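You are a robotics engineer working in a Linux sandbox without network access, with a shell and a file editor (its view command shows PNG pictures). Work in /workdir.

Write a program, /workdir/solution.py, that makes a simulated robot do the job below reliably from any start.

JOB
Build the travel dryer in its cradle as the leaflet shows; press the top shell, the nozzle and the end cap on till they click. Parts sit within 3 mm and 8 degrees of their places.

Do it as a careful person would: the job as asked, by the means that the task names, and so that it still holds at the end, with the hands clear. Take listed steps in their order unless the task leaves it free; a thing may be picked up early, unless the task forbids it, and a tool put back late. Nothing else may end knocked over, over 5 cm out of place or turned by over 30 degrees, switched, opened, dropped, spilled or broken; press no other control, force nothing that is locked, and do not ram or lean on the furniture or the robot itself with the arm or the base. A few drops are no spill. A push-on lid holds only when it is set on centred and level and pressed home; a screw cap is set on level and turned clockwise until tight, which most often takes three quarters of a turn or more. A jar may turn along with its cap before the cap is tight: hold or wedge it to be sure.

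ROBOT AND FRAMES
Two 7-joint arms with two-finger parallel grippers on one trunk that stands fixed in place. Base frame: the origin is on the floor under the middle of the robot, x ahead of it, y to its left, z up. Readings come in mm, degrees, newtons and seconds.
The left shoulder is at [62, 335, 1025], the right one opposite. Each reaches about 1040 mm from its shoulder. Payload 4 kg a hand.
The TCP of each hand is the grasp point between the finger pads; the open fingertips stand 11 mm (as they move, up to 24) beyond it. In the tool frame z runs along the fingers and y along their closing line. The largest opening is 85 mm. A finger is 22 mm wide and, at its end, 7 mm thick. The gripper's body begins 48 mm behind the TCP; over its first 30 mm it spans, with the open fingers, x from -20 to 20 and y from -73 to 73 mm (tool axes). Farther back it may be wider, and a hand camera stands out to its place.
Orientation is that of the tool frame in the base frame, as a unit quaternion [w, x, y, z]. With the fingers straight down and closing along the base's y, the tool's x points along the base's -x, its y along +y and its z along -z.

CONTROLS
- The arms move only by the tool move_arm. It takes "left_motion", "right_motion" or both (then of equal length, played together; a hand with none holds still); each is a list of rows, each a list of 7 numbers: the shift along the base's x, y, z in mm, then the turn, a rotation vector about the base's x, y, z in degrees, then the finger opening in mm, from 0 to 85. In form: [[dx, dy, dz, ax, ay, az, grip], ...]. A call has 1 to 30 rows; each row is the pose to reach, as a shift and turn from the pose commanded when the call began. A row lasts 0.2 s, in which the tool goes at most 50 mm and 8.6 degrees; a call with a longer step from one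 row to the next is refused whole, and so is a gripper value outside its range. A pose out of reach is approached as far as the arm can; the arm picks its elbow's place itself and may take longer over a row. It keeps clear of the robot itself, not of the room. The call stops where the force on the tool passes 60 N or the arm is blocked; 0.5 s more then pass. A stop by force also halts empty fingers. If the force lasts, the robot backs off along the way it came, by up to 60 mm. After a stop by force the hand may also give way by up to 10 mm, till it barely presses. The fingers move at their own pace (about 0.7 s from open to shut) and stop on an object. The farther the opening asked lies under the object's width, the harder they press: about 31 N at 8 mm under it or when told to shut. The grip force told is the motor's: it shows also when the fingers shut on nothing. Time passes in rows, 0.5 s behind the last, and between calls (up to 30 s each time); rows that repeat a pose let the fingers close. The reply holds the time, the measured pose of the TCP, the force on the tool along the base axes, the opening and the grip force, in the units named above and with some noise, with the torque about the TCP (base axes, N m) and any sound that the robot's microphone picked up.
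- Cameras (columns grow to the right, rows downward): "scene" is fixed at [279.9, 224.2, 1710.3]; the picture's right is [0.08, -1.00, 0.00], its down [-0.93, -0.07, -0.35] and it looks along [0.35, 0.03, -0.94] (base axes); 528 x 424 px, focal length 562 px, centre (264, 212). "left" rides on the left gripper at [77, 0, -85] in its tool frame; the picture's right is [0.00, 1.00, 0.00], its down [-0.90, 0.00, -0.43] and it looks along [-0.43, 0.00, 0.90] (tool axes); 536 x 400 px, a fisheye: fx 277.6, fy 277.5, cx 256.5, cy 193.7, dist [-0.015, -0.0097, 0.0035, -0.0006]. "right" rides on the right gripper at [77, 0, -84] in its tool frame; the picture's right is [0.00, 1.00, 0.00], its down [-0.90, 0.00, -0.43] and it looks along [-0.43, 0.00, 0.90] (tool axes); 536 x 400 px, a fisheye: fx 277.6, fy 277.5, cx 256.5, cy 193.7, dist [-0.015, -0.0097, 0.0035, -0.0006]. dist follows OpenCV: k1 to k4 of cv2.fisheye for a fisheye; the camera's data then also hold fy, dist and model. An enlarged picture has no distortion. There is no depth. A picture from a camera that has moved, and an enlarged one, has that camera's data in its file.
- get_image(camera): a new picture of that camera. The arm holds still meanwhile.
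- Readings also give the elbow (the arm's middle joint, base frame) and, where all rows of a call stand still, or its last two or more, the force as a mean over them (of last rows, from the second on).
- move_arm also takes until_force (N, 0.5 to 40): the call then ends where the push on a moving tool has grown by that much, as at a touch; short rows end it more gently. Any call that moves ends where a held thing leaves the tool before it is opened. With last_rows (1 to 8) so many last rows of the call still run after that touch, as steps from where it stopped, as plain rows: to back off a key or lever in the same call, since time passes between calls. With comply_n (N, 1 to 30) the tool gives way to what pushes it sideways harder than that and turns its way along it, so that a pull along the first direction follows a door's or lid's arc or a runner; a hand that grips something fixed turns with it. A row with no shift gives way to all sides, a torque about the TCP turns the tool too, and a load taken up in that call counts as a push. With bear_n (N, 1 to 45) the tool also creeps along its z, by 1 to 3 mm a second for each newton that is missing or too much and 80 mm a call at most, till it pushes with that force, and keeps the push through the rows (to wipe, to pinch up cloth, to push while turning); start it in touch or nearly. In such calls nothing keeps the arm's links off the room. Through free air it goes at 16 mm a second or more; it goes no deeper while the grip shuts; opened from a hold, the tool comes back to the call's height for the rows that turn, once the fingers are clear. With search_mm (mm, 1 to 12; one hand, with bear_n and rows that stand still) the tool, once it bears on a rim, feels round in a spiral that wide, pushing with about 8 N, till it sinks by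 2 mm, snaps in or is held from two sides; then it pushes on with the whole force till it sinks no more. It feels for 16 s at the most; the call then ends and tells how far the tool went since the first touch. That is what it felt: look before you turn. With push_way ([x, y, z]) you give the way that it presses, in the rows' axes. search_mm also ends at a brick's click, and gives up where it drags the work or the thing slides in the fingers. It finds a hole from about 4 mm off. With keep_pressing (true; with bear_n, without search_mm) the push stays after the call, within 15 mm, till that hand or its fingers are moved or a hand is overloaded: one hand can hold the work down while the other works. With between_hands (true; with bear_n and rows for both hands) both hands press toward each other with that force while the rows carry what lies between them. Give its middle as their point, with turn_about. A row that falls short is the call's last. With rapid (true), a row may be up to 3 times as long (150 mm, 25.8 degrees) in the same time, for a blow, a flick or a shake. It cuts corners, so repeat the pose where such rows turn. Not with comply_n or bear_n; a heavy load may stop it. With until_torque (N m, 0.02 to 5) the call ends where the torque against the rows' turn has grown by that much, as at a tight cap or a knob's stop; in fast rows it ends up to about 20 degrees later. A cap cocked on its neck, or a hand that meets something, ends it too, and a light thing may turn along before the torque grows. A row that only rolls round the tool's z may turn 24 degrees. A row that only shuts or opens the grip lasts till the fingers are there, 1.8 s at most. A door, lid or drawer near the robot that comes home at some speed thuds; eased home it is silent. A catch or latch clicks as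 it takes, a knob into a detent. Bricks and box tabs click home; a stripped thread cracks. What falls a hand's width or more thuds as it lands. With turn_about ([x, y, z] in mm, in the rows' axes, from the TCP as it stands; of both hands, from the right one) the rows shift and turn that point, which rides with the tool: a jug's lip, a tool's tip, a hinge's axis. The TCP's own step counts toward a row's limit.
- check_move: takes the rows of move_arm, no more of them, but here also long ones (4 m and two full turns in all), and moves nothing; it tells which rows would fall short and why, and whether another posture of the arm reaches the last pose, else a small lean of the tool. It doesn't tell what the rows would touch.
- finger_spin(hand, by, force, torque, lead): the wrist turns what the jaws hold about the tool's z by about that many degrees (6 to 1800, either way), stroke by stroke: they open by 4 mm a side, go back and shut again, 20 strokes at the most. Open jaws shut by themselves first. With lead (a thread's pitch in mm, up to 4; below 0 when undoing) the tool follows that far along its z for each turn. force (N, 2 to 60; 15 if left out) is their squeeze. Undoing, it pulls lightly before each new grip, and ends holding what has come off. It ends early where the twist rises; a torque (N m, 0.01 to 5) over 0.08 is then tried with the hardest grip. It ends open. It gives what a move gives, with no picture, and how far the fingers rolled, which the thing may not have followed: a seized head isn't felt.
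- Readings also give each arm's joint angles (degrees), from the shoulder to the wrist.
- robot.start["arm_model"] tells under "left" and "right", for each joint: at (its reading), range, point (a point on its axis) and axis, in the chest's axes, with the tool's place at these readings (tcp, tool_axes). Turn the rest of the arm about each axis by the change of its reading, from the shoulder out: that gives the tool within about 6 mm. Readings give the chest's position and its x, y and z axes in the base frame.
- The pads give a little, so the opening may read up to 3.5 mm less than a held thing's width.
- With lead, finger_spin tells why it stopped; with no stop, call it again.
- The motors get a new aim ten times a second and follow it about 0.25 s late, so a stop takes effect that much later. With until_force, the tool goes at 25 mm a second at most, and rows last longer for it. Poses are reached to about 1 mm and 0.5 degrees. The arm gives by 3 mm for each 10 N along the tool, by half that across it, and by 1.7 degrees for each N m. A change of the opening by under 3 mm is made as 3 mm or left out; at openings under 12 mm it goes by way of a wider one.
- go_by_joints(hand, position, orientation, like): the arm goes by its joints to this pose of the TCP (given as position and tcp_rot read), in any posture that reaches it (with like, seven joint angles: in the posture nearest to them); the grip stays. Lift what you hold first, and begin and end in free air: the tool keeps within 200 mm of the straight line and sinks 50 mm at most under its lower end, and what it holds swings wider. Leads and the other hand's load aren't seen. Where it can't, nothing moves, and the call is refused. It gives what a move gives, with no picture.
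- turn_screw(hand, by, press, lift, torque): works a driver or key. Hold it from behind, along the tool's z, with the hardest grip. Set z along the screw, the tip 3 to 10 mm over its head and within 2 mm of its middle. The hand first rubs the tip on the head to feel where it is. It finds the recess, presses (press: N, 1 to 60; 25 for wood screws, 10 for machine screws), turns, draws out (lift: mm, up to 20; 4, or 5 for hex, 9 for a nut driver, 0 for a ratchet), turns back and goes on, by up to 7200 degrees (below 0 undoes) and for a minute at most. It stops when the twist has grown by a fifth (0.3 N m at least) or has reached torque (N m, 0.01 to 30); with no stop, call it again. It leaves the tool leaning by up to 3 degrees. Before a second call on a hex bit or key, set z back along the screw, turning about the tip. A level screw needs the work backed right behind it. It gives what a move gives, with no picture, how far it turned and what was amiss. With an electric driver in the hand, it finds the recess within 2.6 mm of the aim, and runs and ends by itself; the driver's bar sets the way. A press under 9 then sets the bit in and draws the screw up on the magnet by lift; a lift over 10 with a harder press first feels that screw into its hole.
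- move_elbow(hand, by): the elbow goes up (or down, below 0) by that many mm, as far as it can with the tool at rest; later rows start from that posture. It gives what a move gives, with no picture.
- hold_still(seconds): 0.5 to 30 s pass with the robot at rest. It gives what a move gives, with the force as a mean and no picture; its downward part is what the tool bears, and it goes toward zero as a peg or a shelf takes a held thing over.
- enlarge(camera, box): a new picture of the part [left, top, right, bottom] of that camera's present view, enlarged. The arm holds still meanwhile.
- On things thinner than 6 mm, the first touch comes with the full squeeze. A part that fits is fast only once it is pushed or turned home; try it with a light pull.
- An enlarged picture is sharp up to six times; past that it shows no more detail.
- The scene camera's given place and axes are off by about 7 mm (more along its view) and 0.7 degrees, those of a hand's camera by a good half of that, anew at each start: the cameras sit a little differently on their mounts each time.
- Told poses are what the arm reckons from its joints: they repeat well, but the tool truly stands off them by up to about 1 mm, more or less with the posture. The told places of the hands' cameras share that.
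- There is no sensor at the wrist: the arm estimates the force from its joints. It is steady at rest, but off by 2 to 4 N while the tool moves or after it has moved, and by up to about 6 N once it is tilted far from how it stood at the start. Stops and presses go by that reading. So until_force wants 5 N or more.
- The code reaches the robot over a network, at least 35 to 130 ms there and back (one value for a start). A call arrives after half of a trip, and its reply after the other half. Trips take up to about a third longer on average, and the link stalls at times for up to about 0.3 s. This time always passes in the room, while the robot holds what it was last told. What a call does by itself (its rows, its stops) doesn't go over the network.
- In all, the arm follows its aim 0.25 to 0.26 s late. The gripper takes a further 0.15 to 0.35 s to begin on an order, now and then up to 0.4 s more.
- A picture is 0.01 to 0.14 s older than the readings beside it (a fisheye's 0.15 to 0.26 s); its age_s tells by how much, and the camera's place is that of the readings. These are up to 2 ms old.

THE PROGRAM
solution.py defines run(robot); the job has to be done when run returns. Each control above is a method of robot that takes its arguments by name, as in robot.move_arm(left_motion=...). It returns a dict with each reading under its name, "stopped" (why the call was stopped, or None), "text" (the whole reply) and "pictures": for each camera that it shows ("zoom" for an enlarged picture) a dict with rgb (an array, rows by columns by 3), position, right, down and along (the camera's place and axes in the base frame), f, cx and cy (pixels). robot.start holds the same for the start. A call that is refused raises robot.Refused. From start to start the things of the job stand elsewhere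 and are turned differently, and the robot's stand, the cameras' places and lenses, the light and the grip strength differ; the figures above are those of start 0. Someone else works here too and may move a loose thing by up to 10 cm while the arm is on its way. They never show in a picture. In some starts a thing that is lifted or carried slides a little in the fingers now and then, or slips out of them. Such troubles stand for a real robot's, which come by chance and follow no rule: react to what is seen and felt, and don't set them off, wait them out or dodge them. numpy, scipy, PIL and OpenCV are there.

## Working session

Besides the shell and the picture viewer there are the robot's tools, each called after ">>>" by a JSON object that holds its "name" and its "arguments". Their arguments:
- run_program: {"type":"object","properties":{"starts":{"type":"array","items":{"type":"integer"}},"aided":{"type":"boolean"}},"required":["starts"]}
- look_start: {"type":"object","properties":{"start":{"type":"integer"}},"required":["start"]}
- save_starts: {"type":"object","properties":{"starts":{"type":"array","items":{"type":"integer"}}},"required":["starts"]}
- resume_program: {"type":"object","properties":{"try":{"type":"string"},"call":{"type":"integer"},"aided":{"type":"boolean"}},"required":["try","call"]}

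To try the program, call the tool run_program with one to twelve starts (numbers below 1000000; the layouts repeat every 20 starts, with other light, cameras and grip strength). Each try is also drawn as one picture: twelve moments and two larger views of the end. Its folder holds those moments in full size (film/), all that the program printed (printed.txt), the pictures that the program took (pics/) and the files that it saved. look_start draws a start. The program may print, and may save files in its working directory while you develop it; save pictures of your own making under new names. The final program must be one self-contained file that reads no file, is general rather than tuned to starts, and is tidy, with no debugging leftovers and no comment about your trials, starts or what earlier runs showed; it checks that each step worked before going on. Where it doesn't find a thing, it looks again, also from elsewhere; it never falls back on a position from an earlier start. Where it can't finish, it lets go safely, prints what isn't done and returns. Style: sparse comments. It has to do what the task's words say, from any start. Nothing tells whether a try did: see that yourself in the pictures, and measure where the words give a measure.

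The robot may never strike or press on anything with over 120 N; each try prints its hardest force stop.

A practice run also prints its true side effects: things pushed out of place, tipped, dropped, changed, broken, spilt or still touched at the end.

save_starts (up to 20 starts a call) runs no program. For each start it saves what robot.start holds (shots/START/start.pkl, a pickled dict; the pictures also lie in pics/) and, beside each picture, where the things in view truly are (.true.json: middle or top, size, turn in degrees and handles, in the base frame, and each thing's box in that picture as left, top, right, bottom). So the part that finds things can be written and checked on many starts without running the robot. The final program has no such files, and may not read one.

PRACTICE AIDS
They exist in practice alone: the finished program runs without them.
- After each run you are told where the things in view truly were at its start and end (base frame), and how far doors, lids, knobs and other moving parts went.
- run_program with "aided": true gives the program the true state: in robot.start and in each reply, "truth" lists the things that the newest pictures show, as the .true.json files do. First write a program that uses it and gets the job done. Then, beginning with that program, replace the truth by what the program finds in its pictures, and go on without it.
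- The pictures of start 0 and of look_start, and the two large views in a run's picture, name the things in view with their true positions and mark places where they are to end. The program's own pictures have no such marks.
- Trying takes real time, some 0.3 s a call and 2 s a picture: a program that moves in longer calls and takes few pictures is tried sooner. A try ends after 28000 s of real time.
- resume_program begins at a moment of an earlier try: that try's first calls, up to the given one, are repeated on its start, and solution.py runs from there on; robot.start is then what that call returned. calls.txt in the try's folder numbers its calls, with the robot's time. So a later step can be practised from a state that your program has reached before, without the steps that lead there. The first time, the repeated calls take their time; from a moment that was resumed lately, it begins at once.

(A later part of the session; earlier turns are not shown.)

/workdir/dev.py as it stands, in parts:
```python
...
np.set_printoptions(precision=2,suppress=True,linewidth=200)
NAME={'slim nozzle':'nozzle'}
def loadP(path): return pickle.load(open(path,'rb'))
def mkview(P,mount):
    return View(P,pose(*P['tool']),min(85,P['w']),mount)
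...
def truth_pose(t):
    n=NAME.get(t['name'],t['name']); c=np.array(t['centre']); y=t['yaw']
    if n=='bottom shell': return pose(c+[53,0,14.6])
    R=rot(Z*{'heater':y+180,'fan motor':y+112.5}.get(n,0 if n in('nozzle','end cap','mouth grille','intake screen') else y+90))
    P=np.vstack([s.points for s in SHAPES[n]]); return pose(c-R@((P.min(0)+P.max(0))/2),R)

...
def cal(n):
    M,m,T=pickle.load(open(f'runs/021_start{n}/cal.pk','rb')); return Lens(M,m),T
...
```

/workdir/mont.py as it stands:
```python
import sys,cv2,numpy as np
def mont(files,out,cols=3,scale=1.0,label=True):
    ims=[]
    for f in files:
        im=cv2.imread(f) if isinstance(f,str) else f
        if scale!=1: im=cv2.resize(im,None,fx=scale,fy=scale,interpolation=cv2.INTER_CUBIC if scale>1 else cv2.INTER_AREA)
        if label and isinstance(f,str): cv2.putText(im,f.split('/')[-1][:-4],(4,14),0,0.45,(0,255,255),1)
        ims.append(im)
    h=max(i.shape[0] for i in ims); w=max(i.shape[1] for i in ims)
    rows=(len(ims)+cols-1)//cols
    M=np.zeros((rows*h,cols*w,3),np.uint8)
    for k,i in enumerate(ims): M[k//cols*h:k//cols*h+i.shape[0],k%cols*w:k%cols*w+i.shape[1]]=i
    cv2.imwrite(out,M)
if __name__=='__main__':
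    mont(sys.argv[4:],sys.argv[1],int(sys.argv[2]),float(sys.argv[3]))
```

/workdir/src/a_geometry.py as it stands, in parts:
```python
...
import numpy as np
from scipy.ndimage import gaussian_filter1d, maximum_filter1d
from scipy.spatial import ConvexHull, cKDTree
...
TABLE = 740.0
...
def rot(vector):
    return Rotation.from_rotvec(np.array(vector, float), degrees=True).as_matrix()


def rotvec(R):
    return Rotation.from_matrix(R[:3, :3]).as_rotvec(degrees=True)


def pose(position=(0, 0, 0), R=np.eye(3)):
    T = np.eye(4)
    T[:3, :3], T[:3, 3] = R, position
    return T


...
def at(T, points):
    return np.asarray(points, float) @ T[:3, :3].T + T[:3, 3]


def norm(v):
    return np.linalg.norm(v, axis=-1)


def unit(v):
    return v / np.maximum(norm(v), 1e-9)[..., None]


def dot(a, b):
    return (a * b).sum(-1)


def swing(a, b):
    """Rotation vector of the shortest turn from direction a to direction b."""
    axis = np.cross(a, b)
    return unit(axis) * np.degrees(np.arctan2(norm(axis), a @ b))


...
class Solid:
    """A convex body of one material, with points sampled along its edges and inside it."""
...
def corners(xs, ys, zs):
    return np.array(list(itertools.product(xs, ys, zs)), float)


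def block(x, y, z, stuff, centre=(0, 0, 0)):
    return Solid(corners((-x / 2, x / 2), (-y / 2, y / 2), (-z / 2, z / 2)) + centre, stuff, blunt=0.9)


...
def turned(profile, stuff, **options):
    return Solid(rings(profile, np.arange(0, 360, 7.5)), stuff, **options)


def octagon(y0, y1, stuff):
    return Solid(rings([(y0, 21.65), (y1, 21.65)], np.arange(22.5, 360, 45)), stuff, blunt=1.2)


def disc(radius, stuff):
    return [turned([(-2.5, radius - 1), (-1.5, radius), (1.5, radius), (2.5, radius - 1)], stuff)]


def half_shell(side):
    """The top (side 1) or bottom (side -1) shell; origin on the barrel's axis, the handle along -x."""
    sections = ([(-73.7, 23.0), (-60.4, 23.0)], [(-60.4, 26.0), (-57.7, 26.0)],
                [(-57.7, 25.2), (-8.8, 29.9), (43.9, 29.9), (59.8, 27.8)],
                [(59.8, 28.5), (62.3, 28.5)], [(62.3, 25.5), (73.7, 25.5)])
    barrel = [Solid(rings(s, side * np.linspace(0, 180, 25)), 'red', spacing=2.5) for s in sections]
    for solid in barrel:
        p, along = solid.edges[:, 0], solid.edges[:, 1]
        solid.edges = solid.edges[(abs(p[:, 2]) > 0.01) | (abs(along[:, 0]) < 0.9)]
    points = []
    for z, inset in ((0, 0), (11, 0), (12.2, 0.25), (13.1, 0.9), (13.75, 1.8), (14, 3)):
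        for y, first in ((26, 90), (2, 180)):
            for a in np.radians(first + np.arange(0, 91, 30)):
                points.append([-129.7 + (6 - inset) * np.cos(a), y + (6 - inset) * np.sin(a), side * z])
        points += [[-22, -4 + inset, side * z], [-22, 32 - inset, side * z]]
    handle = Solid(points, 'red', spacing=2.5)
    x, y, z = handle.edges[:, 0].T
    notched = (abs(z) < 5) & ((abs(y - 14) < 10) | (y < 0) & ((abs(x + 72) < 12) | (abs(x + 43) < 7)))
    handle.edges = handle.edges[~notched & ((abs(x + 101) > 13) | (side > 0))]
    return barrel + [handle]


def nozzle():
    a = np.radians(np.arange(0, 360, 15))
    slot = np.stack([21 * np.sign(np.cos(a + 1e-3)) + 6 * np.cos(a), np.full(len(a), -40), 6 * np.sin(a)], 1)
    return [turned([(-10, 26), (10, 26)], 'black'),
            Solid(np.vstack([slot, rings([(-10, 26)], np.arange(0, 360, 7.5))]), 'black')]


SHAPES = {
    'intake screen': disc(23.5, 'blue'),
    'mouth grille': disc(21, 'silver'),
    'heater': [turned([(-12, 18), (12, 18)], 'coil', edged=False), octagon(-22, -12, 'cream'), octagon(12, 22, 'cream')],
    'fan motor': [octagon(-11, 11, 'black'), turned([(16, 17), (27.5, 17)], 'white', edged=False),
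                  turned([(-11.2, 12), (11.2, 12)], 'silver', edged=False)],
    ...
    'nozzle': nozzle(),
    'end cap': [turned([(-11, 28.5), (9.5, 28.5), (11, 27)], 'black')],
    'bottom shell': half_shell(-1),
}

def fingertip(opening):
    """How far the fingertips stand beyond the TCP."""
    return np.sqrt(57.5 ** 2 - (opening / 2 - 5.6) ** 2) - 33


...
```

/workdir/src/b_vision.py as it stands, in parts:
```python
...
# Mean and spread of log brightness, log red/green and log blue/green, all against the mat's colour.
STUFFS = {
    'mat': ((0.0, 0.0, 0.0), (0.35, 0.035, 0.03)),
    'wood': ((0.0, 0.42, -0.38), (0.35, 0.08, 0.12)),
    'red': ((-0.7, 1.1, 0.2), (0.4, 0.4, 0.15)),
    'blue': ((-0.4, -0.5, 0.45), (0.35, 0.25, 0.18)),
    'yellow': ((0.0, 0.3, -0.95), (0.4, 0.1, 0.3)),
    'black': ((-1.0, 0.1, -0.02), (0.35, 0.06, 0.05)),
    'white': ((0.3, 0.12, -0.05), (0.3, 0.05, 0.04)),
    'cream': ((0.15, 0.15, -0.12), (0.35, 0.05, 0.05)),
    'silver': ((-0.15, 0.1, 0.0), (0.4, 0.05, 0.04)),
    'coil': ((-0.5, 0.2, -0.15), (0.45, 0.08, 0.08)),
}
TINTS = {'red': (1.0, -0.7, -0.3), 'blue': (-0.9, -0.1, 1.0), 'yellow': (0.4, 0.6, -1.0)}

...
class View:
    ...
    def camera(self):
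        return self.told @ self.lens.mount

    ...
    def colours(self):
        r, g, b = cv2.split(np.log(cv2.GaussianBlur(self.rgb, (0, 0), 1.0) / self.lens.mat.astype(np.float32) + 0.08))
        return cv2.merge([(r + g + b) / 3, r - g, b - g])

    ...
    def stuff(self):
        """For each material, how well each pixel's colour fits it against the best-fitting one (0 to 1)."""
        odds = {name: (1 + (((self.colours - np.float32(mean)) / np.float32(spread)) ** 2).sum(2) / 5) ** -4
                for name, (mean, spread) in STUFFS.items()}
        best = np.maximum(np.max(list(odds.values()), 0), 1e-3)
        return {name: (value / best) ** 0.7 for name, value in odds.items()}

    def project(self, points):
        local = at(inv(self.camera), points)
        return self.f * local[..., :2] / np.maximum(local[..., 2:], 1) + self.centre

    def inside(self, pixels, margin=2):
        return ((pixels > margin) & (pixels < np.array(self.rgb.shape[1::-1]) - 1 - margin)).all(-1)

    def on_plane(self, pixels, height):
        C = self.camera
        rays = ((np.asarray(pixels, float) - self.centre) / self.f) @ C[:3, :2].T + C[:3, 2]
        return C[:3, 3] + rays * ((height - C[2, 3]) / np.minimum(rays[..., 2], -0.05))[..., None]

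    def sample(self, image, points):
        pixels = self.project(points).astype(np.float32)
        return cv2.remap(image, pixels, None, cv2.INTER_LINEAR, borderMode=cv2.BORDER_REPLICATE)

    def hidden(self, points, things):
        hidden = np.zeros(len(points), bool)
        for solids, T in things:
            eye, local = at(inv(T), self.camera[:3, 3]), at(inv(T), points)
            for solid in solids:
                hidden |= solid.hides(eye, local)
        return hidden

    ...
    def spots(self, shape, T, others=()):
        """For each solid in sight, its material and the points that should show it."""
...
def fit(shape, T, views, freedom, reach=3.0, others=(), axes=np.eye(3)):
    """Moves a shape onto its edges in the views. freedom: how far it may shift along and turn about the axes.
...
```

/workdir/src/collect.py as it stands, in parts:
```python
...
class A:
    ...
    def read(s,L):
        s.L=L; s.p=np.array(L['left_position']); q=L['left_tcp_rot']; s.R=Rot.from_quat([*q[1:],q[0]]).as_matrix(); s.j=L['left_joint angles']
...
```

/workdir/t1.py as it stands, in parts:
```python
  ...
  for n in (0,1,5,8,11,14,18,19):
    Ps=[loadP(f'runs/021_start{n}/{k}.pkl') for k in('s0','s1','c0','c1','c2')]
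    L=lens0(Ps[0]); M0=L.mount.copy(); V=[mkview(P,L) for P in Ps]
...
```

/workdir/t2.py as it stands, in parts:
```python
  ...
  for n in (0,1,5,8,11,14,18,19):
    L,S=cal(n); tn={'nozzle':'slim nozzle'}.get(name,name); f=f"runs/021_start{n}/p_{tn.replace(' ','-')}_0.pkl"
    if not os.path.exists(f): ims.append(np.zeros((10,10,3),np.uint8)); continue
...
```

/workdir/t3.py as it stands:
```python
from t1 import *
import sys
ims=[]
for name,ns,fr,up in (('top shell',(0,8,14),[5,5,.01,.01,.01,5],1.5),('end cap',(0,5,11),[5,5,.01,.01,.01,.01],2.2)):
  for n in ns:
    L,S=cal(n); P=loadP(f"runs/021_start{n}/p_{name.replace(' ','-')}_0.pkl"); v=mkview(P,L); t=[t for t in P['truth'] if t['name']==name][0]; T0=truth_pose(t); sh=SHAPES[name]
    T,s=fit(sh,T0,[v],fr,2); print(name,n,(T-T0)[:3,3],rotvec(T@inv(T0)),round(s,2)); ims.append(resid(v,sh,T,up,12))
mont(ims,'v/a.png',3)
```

View /workdir/v/a.png

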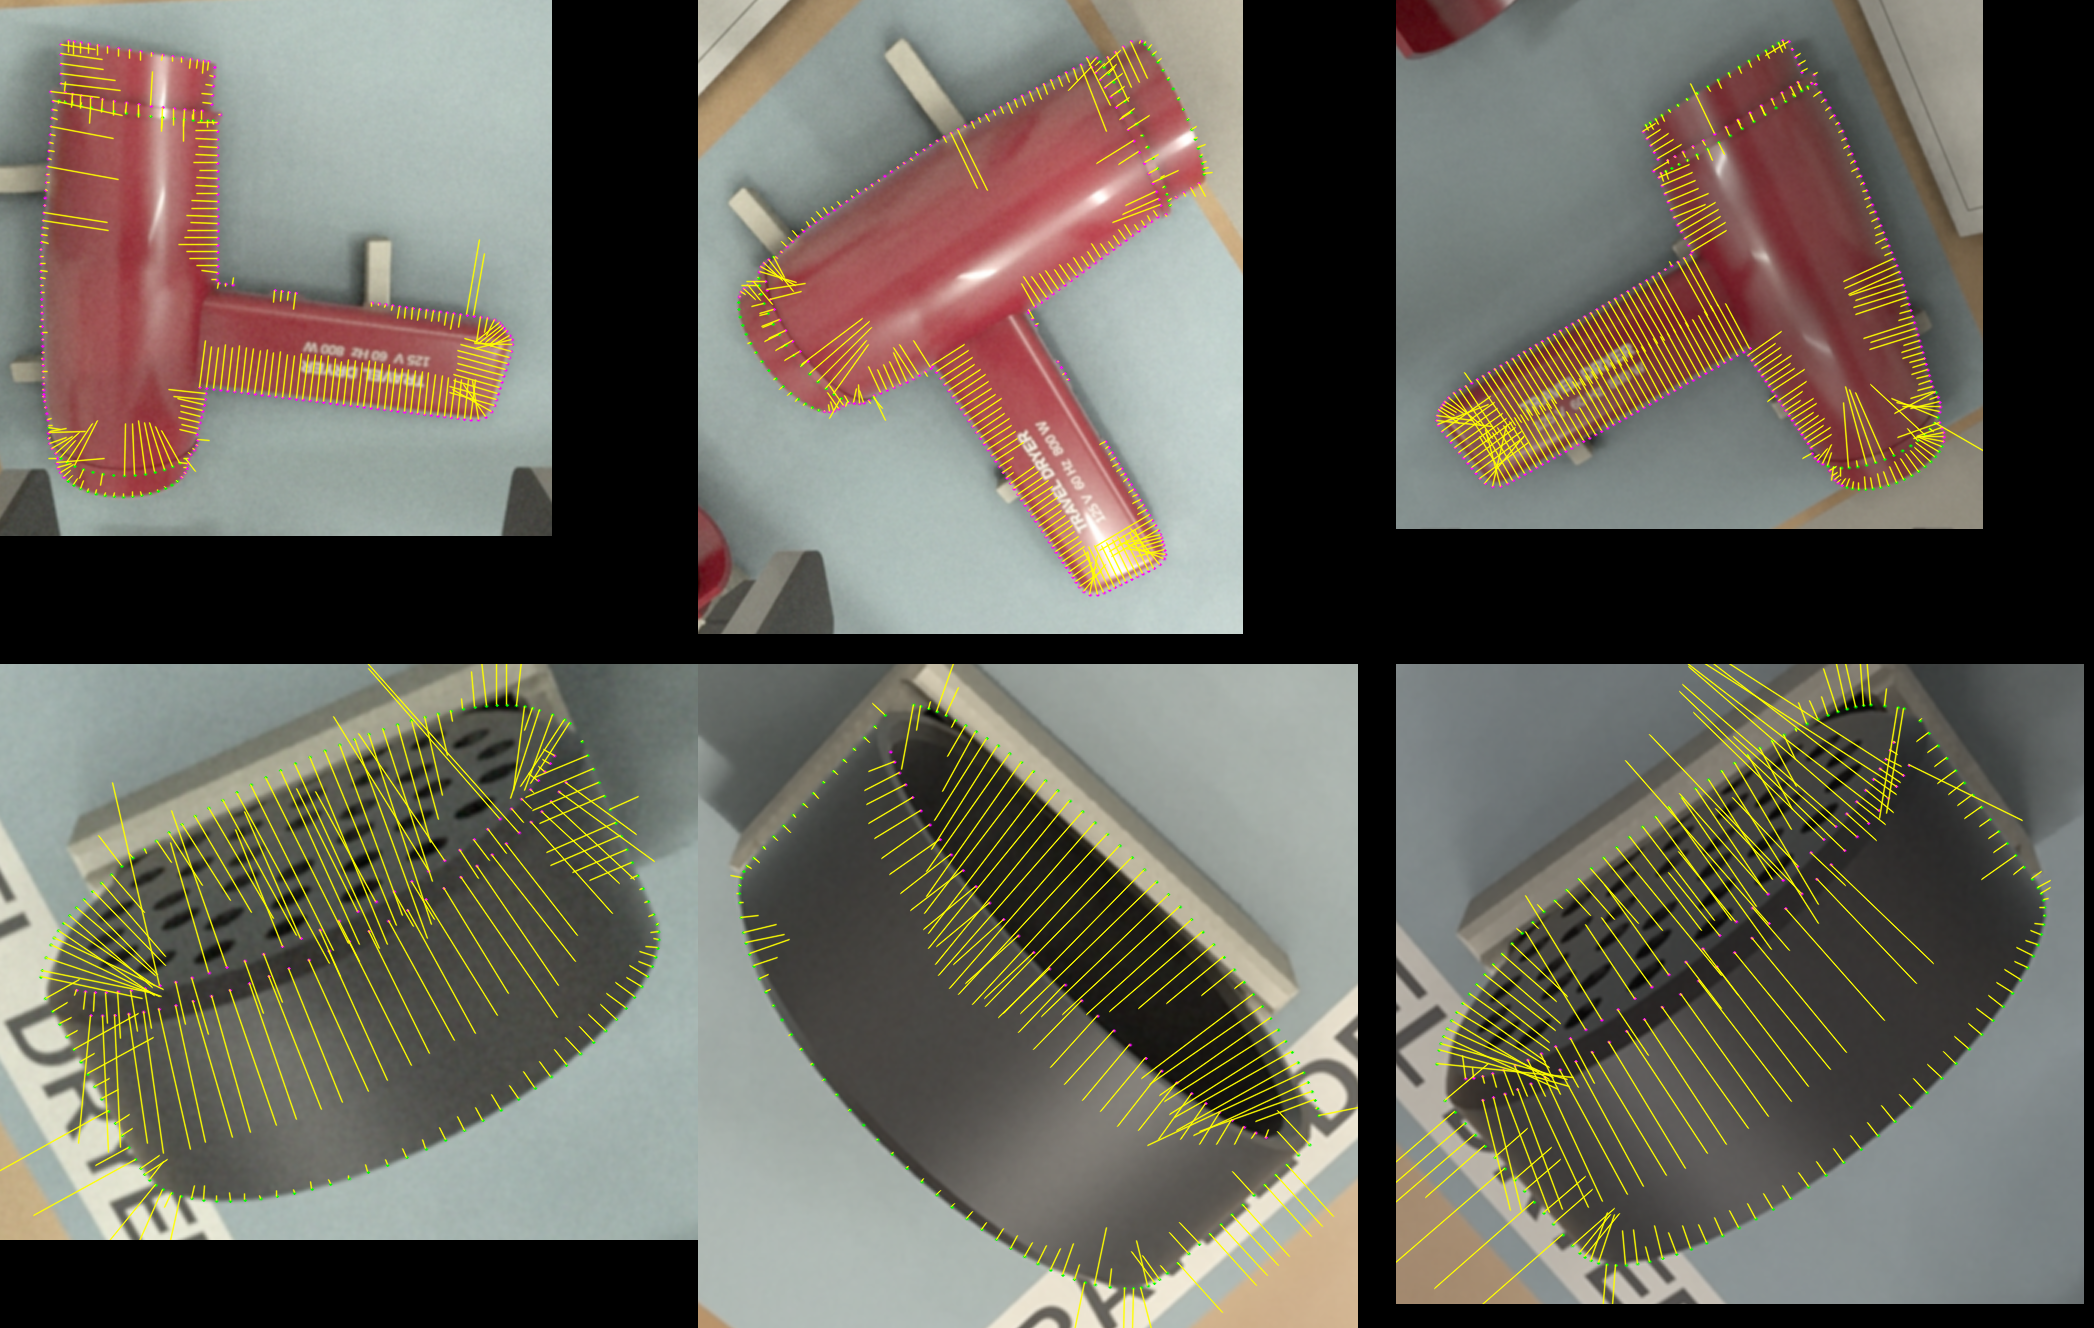

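```bash
cd /workdir && python - <<'E'
s=open('src/a_geometry.py').read()
old=s[s.index("    for z, inset in ((0, 0)"):s.index("        for y, first")]
s=s.replace(old,"    for z, inset in ((0, 0), (8.5, 0), (10.6, 0.4), (12.4, 1.6), (13.6, 3.4), (14, 5.5)):\n")
s=s.replace("""[turned([(-11, 28.5), (9.5, 28.5), (11, 27)], 'black')],""","""[turned([(-11, 28.5), (8.7, 28.5), (11, 26.2)], 'black'),
                turned([(11, 20), (11.2, 20)], 'holes', edged=False), turned([(-11.2, 20), (-11, 20)], 'hollow', edged=False)],""")
open('src/a_geometry.py','w').write(s)
E
python t3.py; cat > t4.py <<'E'
from t1 import *
from collections import defaultdict
D=defaultdict(list); POSE={}
slab=[([Solid(corners((0,2000),(-1000,1000),(TABLE-5,TABLE+8.5)),edged=False)],np.eye(4))]
for n in (0,1,5,8,11,14,18,19):
  L,S=cal(n); SV=[mkview(loadP(f'runs/021_start{n}/{k}.pkl'),L) for k in('s0','s1','s2')]
  for name,sh in SHAPES.items():
    tn={'nozzle':'slim nozzle'}.get(name,name); f=f"runs/021_start{n}/p_{tn.replace(' ','-')}_0.pkl"
    if name=='bottom shell': v=mkview(loadP(f'runs/021_start{n}/c1.pkl'),L); T=S
    else:
        P=loadP(f); v=mkview(P,L); t=[t for t in P['truth'] if t['name']==tn][0]; T0=truth_pose(t)
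        if name!='top shell': T0[2,3]+=TABLE-min(at(T0,s.points)[:,2].min() for s in sh)
        T,s=fit(sh,T0,[v],[5,5,.01,.01,.01,5] if name!='top shell' else [5,5,5,5,5,5],2 if name!='top shell' else 5,[(SHAPES['bottom shell'],S)]+(slab if name in('nozzle','end cap','mouth grille','intake screen') else []))
    POSE[n,name]=T
    for w in [v]+SV:
        for stuff,p in w.spots(sh,T,[(w.hand,w.tcp)]+([(SHAPES['bottom shell'],S)] if 'shell' not in name else [])):
            p=p[w.inside(w.project(p))]
            if len(p): D[stuff,name].append(w.sample(w.colours,p[None])[0])
  v=SV[0]
  for k,(xs,ys) in {'mat':((620,700),(-100,-60)),'grey':((560,640),(-400,-330)),'wood':((524,530),(-200,100)),'post':((639,655),(-10,-7))}.items():
    p=np.c_[np.random.uniform(*xs,100),np.random.uniform(*ys,100)+S[1,3],np.full(100,783 if k=='post' else 740.)]
    for w in SV:
        q=p[w.inside(w.project(p))&~w.hidden(p,[(w.hand,w.tcp)])]
        if len(q): D[k,''].append(w.sample(w.colours,q[None])[0])
pickle.dump(POSE,open('poses.pk','wb'))
for k,v in sorted(D.items()):
    v=np.vstack(v); q=np.percentile(v,[50,8,92],0); print(f'{k[0]:7}{k[1]:17}',len(v),*[f'{q[0,i]:6.2f} [{q[1,i]:5.2f},{q[2,i]:5.2f}]' for i in range(3)])
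E
python t4.py
```

```text
top shell 0 [ 0.64  1.18 -0.  ] [-0.   -0.    0.63] 0.67
top shell 8 [0.49 0.25 0.  ] [ 0.   -0.    0.35] 0.81
top shell 14 [-0.28  0.36 -0.  ] [ 0.   -0.    0.39] 0.59
end cap 0 [ 0.93  0.91 -0.  ] [-0. -0.  0.] 0.72
end cap 5 [ 0.52 -0.99 -0.  ] [ 0.  0. -0.] 0.68
end cap 11 [-0.53  1.43 -0.  ] [-0.  0.  0.] 0.71
black  cord inlet        742  -0.79 [-1.32,-0.16]   0.09 [ 0.02, 0.11]  -0.03 [-0.06,-0.01]
black  end cap           735  -0.89 [-1.46,-0.20]   0.10 [ 0.05, 0.11]  -0.03 [-0.06,-0.02]
black  fan motor         183  -0.92 [-1.36,-0.57]   0.08 [-0.00, 0.12]  -0.03 [-0.07,-0.01]
black  nozzle            1530  -0.89 [-1.08,-0.47]   0.10 [ 0.08, 0.12]  -0.04 [-0.06,-0.02]
blue   cold shot button  1690  -0.28 [-0.81, 0.18]  -0.29 [-0.48,-0.12]   0.34 [ 0.23, 0.42]
blue   intake screen     916  -0.67 [-1.08,-0.13]  -0.20 [-0.27,-0.11]   0.24 [ 0.17, 0.28]
coil   heater            789  -0.73 [-1.41,-0.22]   0.18 [ 0.16, 0.21]  -0.18 [-0.24,-0.14]
cream  heater            1302   0.27 [-0.84, 0.60]   0.13 [ 0.12, 0.15]  -0.11 [-0.20,-0.10]
grey                     935   0.25 [ 0.09, 0.41]   0.14 [ 0.13, 0.15]  -0.11 [-0.11,-0.08]
holes  end cap           190  -0.82 [-1.48,-0.71]   0.08 [ 0.04, 0.10]  -0.07 [-0.11,-0.03]
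hollow end cap           656  -1.90 [-2.24,-1.33]   0.07 [ 0.02, 0.12]  -0.07 [-0.15,-0.02]
mat                      1600   0.18 [-0.13, 0.37]   0.00 [-0.01, 0.01]   0.00 [-0.01, 0.01]
post                     983   0.26 [-0.10, 0.45]   0.15 [ 0.13, 0.18]  -0.12 [-0.14,-0.10]
red    bottom shell      3329  -0.73 [-1.61, 0.02]   0.70 [ 0.29, 1.25]   0.00 [-0.22, 0.10]
red    top shell         4062  -0.51 [-0.76, 0.04]   0.88 [ 0.44, 1.16]   0.03 [-0.01, 0.10]
silver mouth grille      960  -0.33 [-0.67,-0.02]   0.08 [ 0.05, 0.10]  -0.04 [-0.08,-0.02]
silver switch block      729  -0.02 [-0.62, 0.26]   0.09 [ 0.06, 0.11]  -0.02 [-0.04,-0.01]
white  cord inlet        880   0.43 [-0.01, 0.65]   0.11 [ 0.10, 0.12]  -0.05 [-0.06,-0.01]
white  fan motor         652  -0.06 [-0.67, 0.35]   0.11 [ 0.09, 0.12]  -0.08 [-0.10,-0.06]
white  switch block      966   0.47 [-0.33, 0.66]   0.11 [ 0.09, 0.12]  -0.06 [-0.08,-0.02]
wood                     1725   0.18 [-0.09, 0.38]   0.28 [ 0.24, 0.31]  -0.27 [-0.31,-0.21]
yellow capacitor         963  -0.14 [-0.73, 0.25]   0.27 [ 0.21, 0.32]  -0.81 [-1.10,-0.51]
```

```bash
cd /workdir && python - <<'E'
s=open('src/a_geometry.py').read()
old=s[s.index("SHAPES = {"):s.index("def fingertip")]
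new='''def rolls(step, end=360):
    return [rot(Y * a) for a in np.arange(0, end, step)]


def flipped(turns):
    return turns + [R @ rot(Z * 180) for R in turns]


@dataclass(eq=False)
class Part:
    """A part in its own frame, which lies along the shell's axes when the part is seated."""
    name: str
    shape: list
    seat: tuple                 # in the shell's frame
    jaws: list                  # ways to hold it: closing line, width, middle; the first is the one for seating
    depth: float                # how far the fingertips then pass that middle
    alike: list                 # turns that leave it the same
    downs: list                 # sides it can lie on, the proper one first
    racked: bool = False        # it is round, and stands in a rack

    @cached_property
    def points(self):
        return np.vstack([solid.points for solid in self.shape])

    @cached_property
    def size(self):
        return np.ptp(self.points, axis=0).max()

    def resting(self, down, yaw, place, floor=TABLE):
        R = rot(Z * yaw) @ rot(X * 180 if down[2] > 0.99 else swing(down, -Z))
        return pose([place[0], place[1], floor - (self.points @ R[2]).min()], R)


O = np.zeros(3)
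SAME = [np.eye(3)]
BOTTOM = Part('bottom shell', half_shell(-1), O, [], 0, SAME, [-Z])
SCREEN = Part('intake screen', disc(23.5, 'blue'), (0, 54.4, 0), [(Y, 5, O), (X, 47, O)], -7,
              flipped(rolls(15)), [-Z, Y], True)
GRILLE = Part('mouth grille', disc(21, 'silver'), (0, -52.5, 0), [(Y, 5, O), (X, 42, O)], -7,
              flipped(rolls(15)), [-Z, Y], True)
HEATER = Part('heater', [turned([(-12, 18), (12, 18)], 'coil', edged=False), octagon(-22, -12, 'cream'),
                         octagon(12, 22, 'cream')],
              (0, -20.7, 0), [(X, 40, O), (Y, 44, O)], -1, flipped(rolls(45)), [-Z, Y])
MOTOR = Part('fan motor', [octagon(-11, 11, 'black'), turned([(16, 17), (27.5, 17)], 'white', edged=False),
                           turned([(-11.2, 12), (11.2, 12)], 'silver', edged=False)],
             (0, 18, 0), [(X, 40, O), (Y, 38.5, 8.2 * Y)], -1, rolls(45), [-Z, Y, -Y])
SWITCH = Part('switch block', [block(34, 20, 21, 'white'), block(10, 12, 9, 'silver', -16 * Y)],
              (-72, 14, -0.9), [(X, 34, O), (Y, 32, -6 * Y), (Z, 21, O)], -1, rolls(180), [-Z, X, Y])
BUTTON = Part('cold shot button', [block(13, 20, 21, 'blue'), block(10, 12, 9, 'blue', -16 * Y)],
              (-43, 14, -0.9), [(Y, 32, -6 * Y), (X, 13, O), (Z, 21, O)], -1, rolls(180), [-Z, X, Y])
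INLET = Part('cord inlet', [block(16, 24, 21, 'black'),
                            Solid([[x, y, z] for x, y in ((-5.6, 0), (4.4, -5.9), (4.4, 5.9)) for z in (10.55, 10.65)], 'white')],
             (-125.3, 14, -0.9), [(Y, 24, O), (X, 16, O), (Z, 21, O)], -2, SAME, [-Z, X, -X, Y, -Y, Z])
CAPACITOR = Part('capacitor', [block(12, 22, 21, 'yellow')], (-101, 14, -0.9), [(Y, 22, O), (X, 12, O), (Z, 21, O)], -2,
                 flipped(rolls(180)), [-Z, X, Y])
TOP = Part('top shell', half_shell(1), O, [(Y, 36, np.array([-52, 14, 0]))], -1, SAME, [-Z])
NOZZLE = Part('nozzle', nozzle(), (0, -70.5, 0), [(R @ X, 52, O) for R in rolls(15, 180)], 6,
              rolls(180), [R @ -Z for R in rolls(22.5, 180)] + [Y], True)
CAP = Part('end cap', [turned([(-11, 28.5), (8.7, 28.5), (11, 26.2)], 'black'),
                       turned([(11, 20), (11.2, 20)], 'holes', edged=False),
                       turned([(-11.2, 20), (-11, 20)], 'hollow', edged=False)],
           (0, 73.5, 0), [(X, 57, O)], 6, rolls(15), [-Z, Y, -Y], True)
INNARDS = [SCREEN, GRILLE, HEATER, MOTOR, SWITCH, BUTTON, INLET, CAPACITOR]
PARTS = INNARDS + [TOP, NOZZLE, CAP]


'''
s=s.replace(old,new)
open('src/a_geometry.py','w').write(s)
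s=open('src/b_vision.py').read()
old=s[s.index("STUFFS = {"):s.index("TINTS")]
new='''STUFFS = {
    'mat': ((-0.05, 0.0, 0.0), (0.5, 0.025, 0.025)),
    'wood': ((0.1, 0.28, -0.27), (0.4, 0.05, 0.06)),
    'red': ((-0.6, 0.85, 0.03), (0.45, 0.3, 0.08)),
    'blue': ((-0.4, -0.27, 0.3), (0.45, 0.12, 0.09)),
    'yellow': ((-0.15, 0.27, -0.8), (0.4, 0.07, 0.22)),
    'black': ((-1.1, 0.09, -0.04), (0.45, 0.04, 0.03)),
    'white': ((0.3, 0.11, -0.06), (0.4, 0.03, 0.025)),
    'cream': ((0.1, 0.135, -0.115), (0.45, 0.03, 0.03)),
    'silver': ((-0.25, 0.085, -0.035), (0.3, 0.03, 0.025)),
    'coil': ((-0.7, 0.18, -0.18), (0.45, 0.04, 0.045)),
}
'''
s=s.replace(old,new)
s=s.replace('''        return {name: (value / best) ** 0.7 for name, value in odds.items()}
''','''        maps = {name: (value / best) ** 0.7 for name, value in odds.items()}
        light = self.colours[..., 0]
        rough = np.clip(self.blur(abs(light - self.blur(light, 2)), 3) / 0.08 - 0.4, 0, 1)
        return maps | {'holes': maps['black'] * rough, 'hollow': maps['black'] * (1 - rough)}

    @cached_property
    def grain(self):
        """Pixels per mm on the table in the middle of the picture."""
        return self.f / norm(self.on_plane(np.array(self.rgb.shape[1::-1]) / 2, TABLE + 10) - self.camera[:3, 3])

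    def blur(self, image, mm):
        return cv2.GaussianBlur(image, (0, 0), mm * self.grain)

    def slant(self, mm):
        """The direction of the picture's edges, as cosine and sine of the doubled angle, fading where they are faint."""
        tone = self.blur(self.tone, 0.4)
        gx, gy = (cv2.Sobel(tone, cv2.CV_32F, *d) * max(1, 0.5 * self.grain) / 8 for d in ((1, 0), (0, 1)))
        xx, yy, xy = (self.blur(g.sum(2), mm) for g in (gx * gx, gy * gy, gx * gy))
        return cv2.merge([xx - yy, 2 * xy]) / (xx + yy + 0.02)[..., None]
''')
s+='''

def likeness(view, shape, T, others=(), shifts=np.zeros((1, 2))):
    """How well the colours in the picture suit the shape, for each shift of it in pixels."""
    means = []
    for stuff, points in view.spots(shape, T, others):
        pixels = view.project(points)
        pixels = pixels[view.inside(pixels)]
        if len(pixels):
            where = (shifts[:, None] + pixels).astype(np.float32)
            means.append(0.1 + 0.9 * cv2.remap(view.stuff[stuff], where, None, cv2.INTER_LINEAR).mean(1))
    return np.exp(np.log(means).mean(0)) if means else np.zeros(len(shifts))


def blobs(view, part, height):
    """Places at this height where the picture has a patch of the part's colour and size, the plainest first."""
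    stuff, width = view.stuff[part.shape[0].stuff], min(0.25 * part.size, 22)
    small = cv2.resize(stuff, None, fx=0.25, fy=0.25, interpolation=cv2.INTER_AREA)
    patch = view.blur(small, width / 4) - 0.8 * view.blur(small, width / 2)
    rows, columns = np.nonzero((patch == maximum_filter(patch, 5)) & (patch > 0.06))
    order = np.argsort(-patch[rows, columns])
    return view.on_plane(4 * np.stack([columns, rows], 1)[order] + 1.5, height)


def guesses(view, part, down, places, floor, slant):
    """For each place and turn of the part lying on this side, the pose near there that suits the picture best."""
    step, found = max(1, part.size / 55), []
    shifts = corners(np.arange(-9, 10), np.arange(-9, 10), [0])[:, :2] * step * view.grain
    spin = sum(abs(rotvec(R) @ down) > 0.99 * norm(rotvec(R)) - 1e-6 for R in part.alike)
    for place, yaw in itertools.product(places, np.arange(0, 360 / spin, 15 if step < 2 else 7.5)):
        T = part.resting(down, yaw, place, floor)
        T[:2, 3] += place[:2] - at(T, part.shape[0].spots.mean(0) * (step < 2))[:2]
        edges = view.edges(part.shape, T, None)
        if len(edges.place) < 10:
            continue
        pixels = view.project(edges.place)
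        dx, dy = unit(view.project(edges.place + edges.along) - pixels).T
        met = cv2.remap(slant, (shifts[:, None] + pixels).astype(np.float32), None, cv2.INTER_LINEAR)
        met = np.maximum(dot(met, -np.stack([dx * dx - dy * dy, 2 * dx * dy], 1)), 0).mean(1)
        score = (0.1 + met) * likeness(view, part.shape, T, (), shifts)
        T[:3, 3] = view.on_plane(view.project(T[:3, 3]) + shifts[score.argmax()], T[2, 3])
        found.append((score.max(), T))
    return [T for _, T in sorted(found, key=lambda guess: -guess[0])]
'''
open('src/b_vision.py','w').write(s)
s=open('src/a_geometry.py').read()
s=s.replace("import gaussian_filter1d, maximum_filter1d","import gaussian_filter1d, maximum_filter, maximum_filter1d")
open('src/a_geometry.py','w').write(s)
s=open('dev.py').read()
s=s.replace("NAME={","BY={p.name:p for p in PARTS+[BOTTOM]}; SHAPES={k:p.shape for k,p in BY.items()}\nNAME={")
open('dev.py','w').write(s)
E
cat >> src/b_vision.py <<'E'


RACKS = [Solid(corners((0, 2000), (-2000, 2000), (TABLE - 5, TABLE + 8.5)), edged=False)], np.eye(4)


def settle(view, part, T, others, reach=3.0):
    """Fits a part that lies about at T. Returns how sure that is (0 to 1) and its pose."""
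    freedom, axes = [5, 5, 0, 0, 0, 8], np.eye(3)
    if part is TOP:
        freedom = [8, 8, 4, 4, 4, 5]
    elif part is BOTTOM:
        freedom = [8, 8, 0.5, 0, 0, 5]
    elif part.racked and abs(T[2, 1]) < 0.5:
        others, axes = [*others, RACKS], rot(Z * np.degrees(np.arctan2(-T[0, 1], T[1, 1])))
        freedom = [5, 5, 0.2, 1, 10 if part is NOZZLE else 0, 8]
    T, share = fit(part.shape, T, [view], freedom, reach, others, axes)
    seen = len(view.edges(part.shape, T, others).place) / max(len(view.edges(part.shape, T, None).place), 1)
    whole = view.inside(view.project(at(T, part.points))).mean()
    return share * likeness(view, part.shape, T, [(view.hand, view.tcp), *others])[0] * min(1, 1.6 * seen * whole), T


def locate(view, part, allowed, others, downs, tries=3):
    """Looks for a part that lies on one of these sides at an allowed place. Returns how sure it is and the pose."""
    best, big = (0.0, None), part.size > 100
    slant = view.slant(2.5 if big else 0.8)
    for down in downs:
        floor = TABLE + {BOTTOM: 15.3, TOP: 6}.get(part, 0)
        places = [p for p in blobs(view, part, part.resting(down, 0, O, floor)[2, 3] + 15 * (part is TOP)) if allowed(p)]
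        for T in guesses(view, part, down, places[:tries], floor, slant)[:4]:
            sure, T = settle(view, part, T, others, 7 if big else 2)
            if big:
                sure, T = settle(view, part, T, others, 2)
            sure *= 1 if down is part.downs[0] else 0.93
            if sure > best[0] and allowed(T[:3, 3]):
                best = sure, T
    return best
E
cat > t5.py <<'E'
from t1 import *
import sys
POSE=loadP('poses.pk')
def err(part,T,T0):
    return norm(T[:3,3]-T0[:3,3]),min(norm(rotvec((T[:3,:3]@S).T@T0[:3,:3])) for S in part.alike)
if __name__=='__main__':
  for n in map(int,sys.argv[1].split(',')):
    L,S=cal(n); SV=[mkview(loadP(f'runs/021_start{n}/{k}.pkl'),L) for k in('s0','s1','s2')]; t=time.time()
    for part in [BOTTOM]+PARTS:
        T0=POSE[n,part.name]; out=''
        for v in SV:
            s,T=locate(v,part,lambda p:520<p[0]<850 and abs(p[1]-S[1,3]+50)<340,[] if part is BOTTOM else [(BOTTOM.shape,S)],part.downs[:1],4)
            vis=v.inside(v.project(T0[:3,3]),10)
            if T is None: out+=f'|{"  none" if vis else "     -":24}'; continue
            e=err(part,T,T0); ok=e[0]<5 and e[1]<12
            out+=f'| {s:.2f} {"ok " if ok else "BAD" if vis else "fp "} {e[0]:5.1f} {e[1]:5.1f}   '
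        print(n,f'{part.name:17}',out)
    print(time.time()-t)
E
python t5.py 0,14 & python t5.py 8,19 > v/o.txt; wait; cat v/o.txt
```

```text
0 bottom shell      | 0.59 ok    0.8   0.1   | 0.51 fp   66.6  92.7   | 0.41 fp  198.2   9.7   
0 intake screen     | 0.78 ok    1.8   2.3   | 0.75 ok    0.3   1.2   | 0.48 fp  506.1  53.9   
0 mouth grille      | 0.62 ok    1.7   3.5   | 0.68 ok    0.8   2.0   | 0.19 fp  252.5   4.8   
0 heater            | 0.66 ok    0.7   0.3   | 0.84 ok    0.9   0.0   | 0.18 fp  473.5  27.5   
0 fan motor         | 0.78 ok    1.2   0.7   | 0.85 ok    0.4   0.0   | 0.18 fp  340.3  66.3   
0 switch block      | 0.53 ok    3.0   0.7   | 0.34 fp  329.7 175.9   | 0.49 ok    2.1   0.4   
0 cold shot button  | 0.31 ok    3.4   3.0   | 0.52 fp  508.9  55.2   | 0.72 ok    0.6   0.5   
0 cord inlet        | 0.37 BAD 216.5  70.2   | 0.28 fp  314.5  50.4   | 0.26 fp  239.4 124.0   
0 capacitor         | 0.81 ok    2.0   1.4   | 0.84 ok    1.3   1.3   | 0.86 ok    3.0   0.4   
0 top shell         | 0.31 BAD  58.1  91.3   | 0.02 fp  214.7 122.2   | 0.30 BAD  66.2  98.7   
0 nozzle            | 0.81 ok    2.2   2.5   | 0.56 BAD  21.5  89.3   | 0.08 fp  264.8 160.9   
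0 end cap           | 0.66 ok    3.6   3.7   | 0.37 BAD 102.6  88.7   | 0.11 fp  479.2 178.8   
23.714720726013184
14 bottom shell      | 0.59 ok    1.5   0.1   | 0.43 fp   69.3  91.0   | 0.25 fp  170.6  93.1   
14 intake screen     | 0.73 ok    1.9   1.7   | 0.77 ok    1.5   2.2   | 0.27 fp  485.7  88.6   
14 mouth grille      | 0.60 ok    1.0   3.2   | 0.66 ok    1.8   1.9   | 0.25 fp  479.7  39.4   
14 heater            | 0.60 ok    1.2   0.2   | 0.74 ok    1.2   0.1   | 0.24 fp  499.6  33.1   
14 fan motor         | 0.41 ok    3.9  11.9   | 0.64 ok    1.6   0.1   | 0.15 fp  351.6 110.7   
14 switch block      | 0.40 BAD   1.7 174.7   | 0.40 fp    3.1 178.8   | 0.62 ok    2.0   0.9   
14 cold shot button  | 0.75 ok    3.2   1.7   | 0.47 fp  473.6  83.0   | 0.79 ok    1.5   1.2   
14 cord inlet        |     -                  | 0.25 fp  572.6 128.0   | 0.66 ok    1.1   3.6   
14 capacitor         | 0.89 ok    0.5   0.4   |     -                  | 0.13 fp  166.6  88.6   
14 top shell         | 0.30 BAD  63.5  75.3   | 0.01 fp  191.1  89.4   | 0.29 BAD  71.9  91.9   
14 nozzle            | 0.77 ok    1.7   0.7   | 0.57 BAD  20.1  89.2   | 0.07 fp  267.8 163.9   
14 end cap           | 0.67 ok    3.4   3.8   | 0.49 BAD  10.0 178.8   | 0.08 fp  552.5  38.3   
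23.474117755889893
8 bottom shell      | 0.66 ok    2.4   0.2   | 0.45 fp   67.9  93.1   | 0.23 fp  193.3  77.9   
8 intake screen     | 0.78 ok    1.4   2.1   | 0.79 ok    1.0   0.4   |     -                  
8 mouth grille      | 0.67 ok    2.9   2.4   | 0.53 BAD   6.3   4.4   | 0.31 fp  456.9  80.6   
8 heater            | 0.87 ok    1.5   0.3   | 0.70 ok    0.9   0.2   | 0.16 fp  365.1  34.2   
8 fan motor         | 0.47 BAD 195.5  19.3   | 0.61 ok    4.2   4.1   | 0.24 fp  579.5  76.6   
8 switch block      | 0.77 ok    0.4   0.9   | 0.82 ok    1.9   0.2   | 0.34 fp  494.1 155.0   
8 cold shot button  | 0.75 ok    1.7   7.2   | 0.65 ok    1.5   1.0   |     -                  
8 cord inlet        | 0.75 ok    2.8   3.8   | 0.26 fp  467.2 158.9   | 0.59 ok    1.3   0.2   
8 capacitor         | 0.82 ok    1.1   0.8   | 0.87 ok    2.7   1.2   | 0.89 ok    1.7   3.0   
8 top shell         | 0.61 fp    6.5   3.4   | 0.07 fp  229.2  91.9   | 0.84 ok    1.0   0.5   
8 nozzle            | 0.78 ok    1.5   1.2   | 0.67 BAD  20.2  88.9   | 0.20 fp  364.1   6.0   
8 end cap           | 0.63 BAD  99.9  83.2   | 0.43 BAD   6.5 178.0   | 0.15 fp  461.8  90.5   
23.597835302352905
19 bottom shell      | 0.39 BAD 218.0  88.1   | 0.28 fp   85.1  94.3   | 0.52 fp  224.6 176.2   
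19 intake screen     | 0.73 ok    2.9   2.3   | 0.74 ok    1.9   1.2   |     -                  
19 mouth grille      | 0.54 ok    1.1   1.3   | 0.64 ok    0.4   2.0   | 0.40 fp  375.8   5.8   
19 heater            | 0.64 ok    1.1   0.3   | 0.81 ok    0.6   0.1   | 0.20 fp  454.6  48.6   
19 fan motor         | 0.47 BAD 176.0  55.4   | 0.62 ok    0.7   0.1   | 0.21 fp  491.4 130.0   
19 switch block      | 0.57 BAD   2.9 179.4   | 0.30 fp  492.4 175.2   | 0.59 ok    3.4   0.5   
19 cold shot button  | 0.62 ok    2.0   0.8   | 0.69 ok    1.0   0.4   |     -                  
19 cord inlet        | 0.71 ok    2.0   4.8   | 0.28 fp  414.9  33.7   | 0.76 ok    2.6   2.9   
19 capacitor         |     -                  |     -                  | 0.78 ok    3.8   1.9   
19 top shell         | 0.40 BAD  60.2  80.7   |     -                  | 0.79 ok    2.5   2.9   
19 nozzle            | 0.77 ok    2.0   0.8   | 0.64 BAD  21.1  89.3   | 0.20 fp  367.0   7.9   
19 end cap           | 0.62 ok    3.3   5.9   | 0.46 BAD 103.4 149.3   | 0.25 fp  417.2  14.5   
21.839219331741333
```

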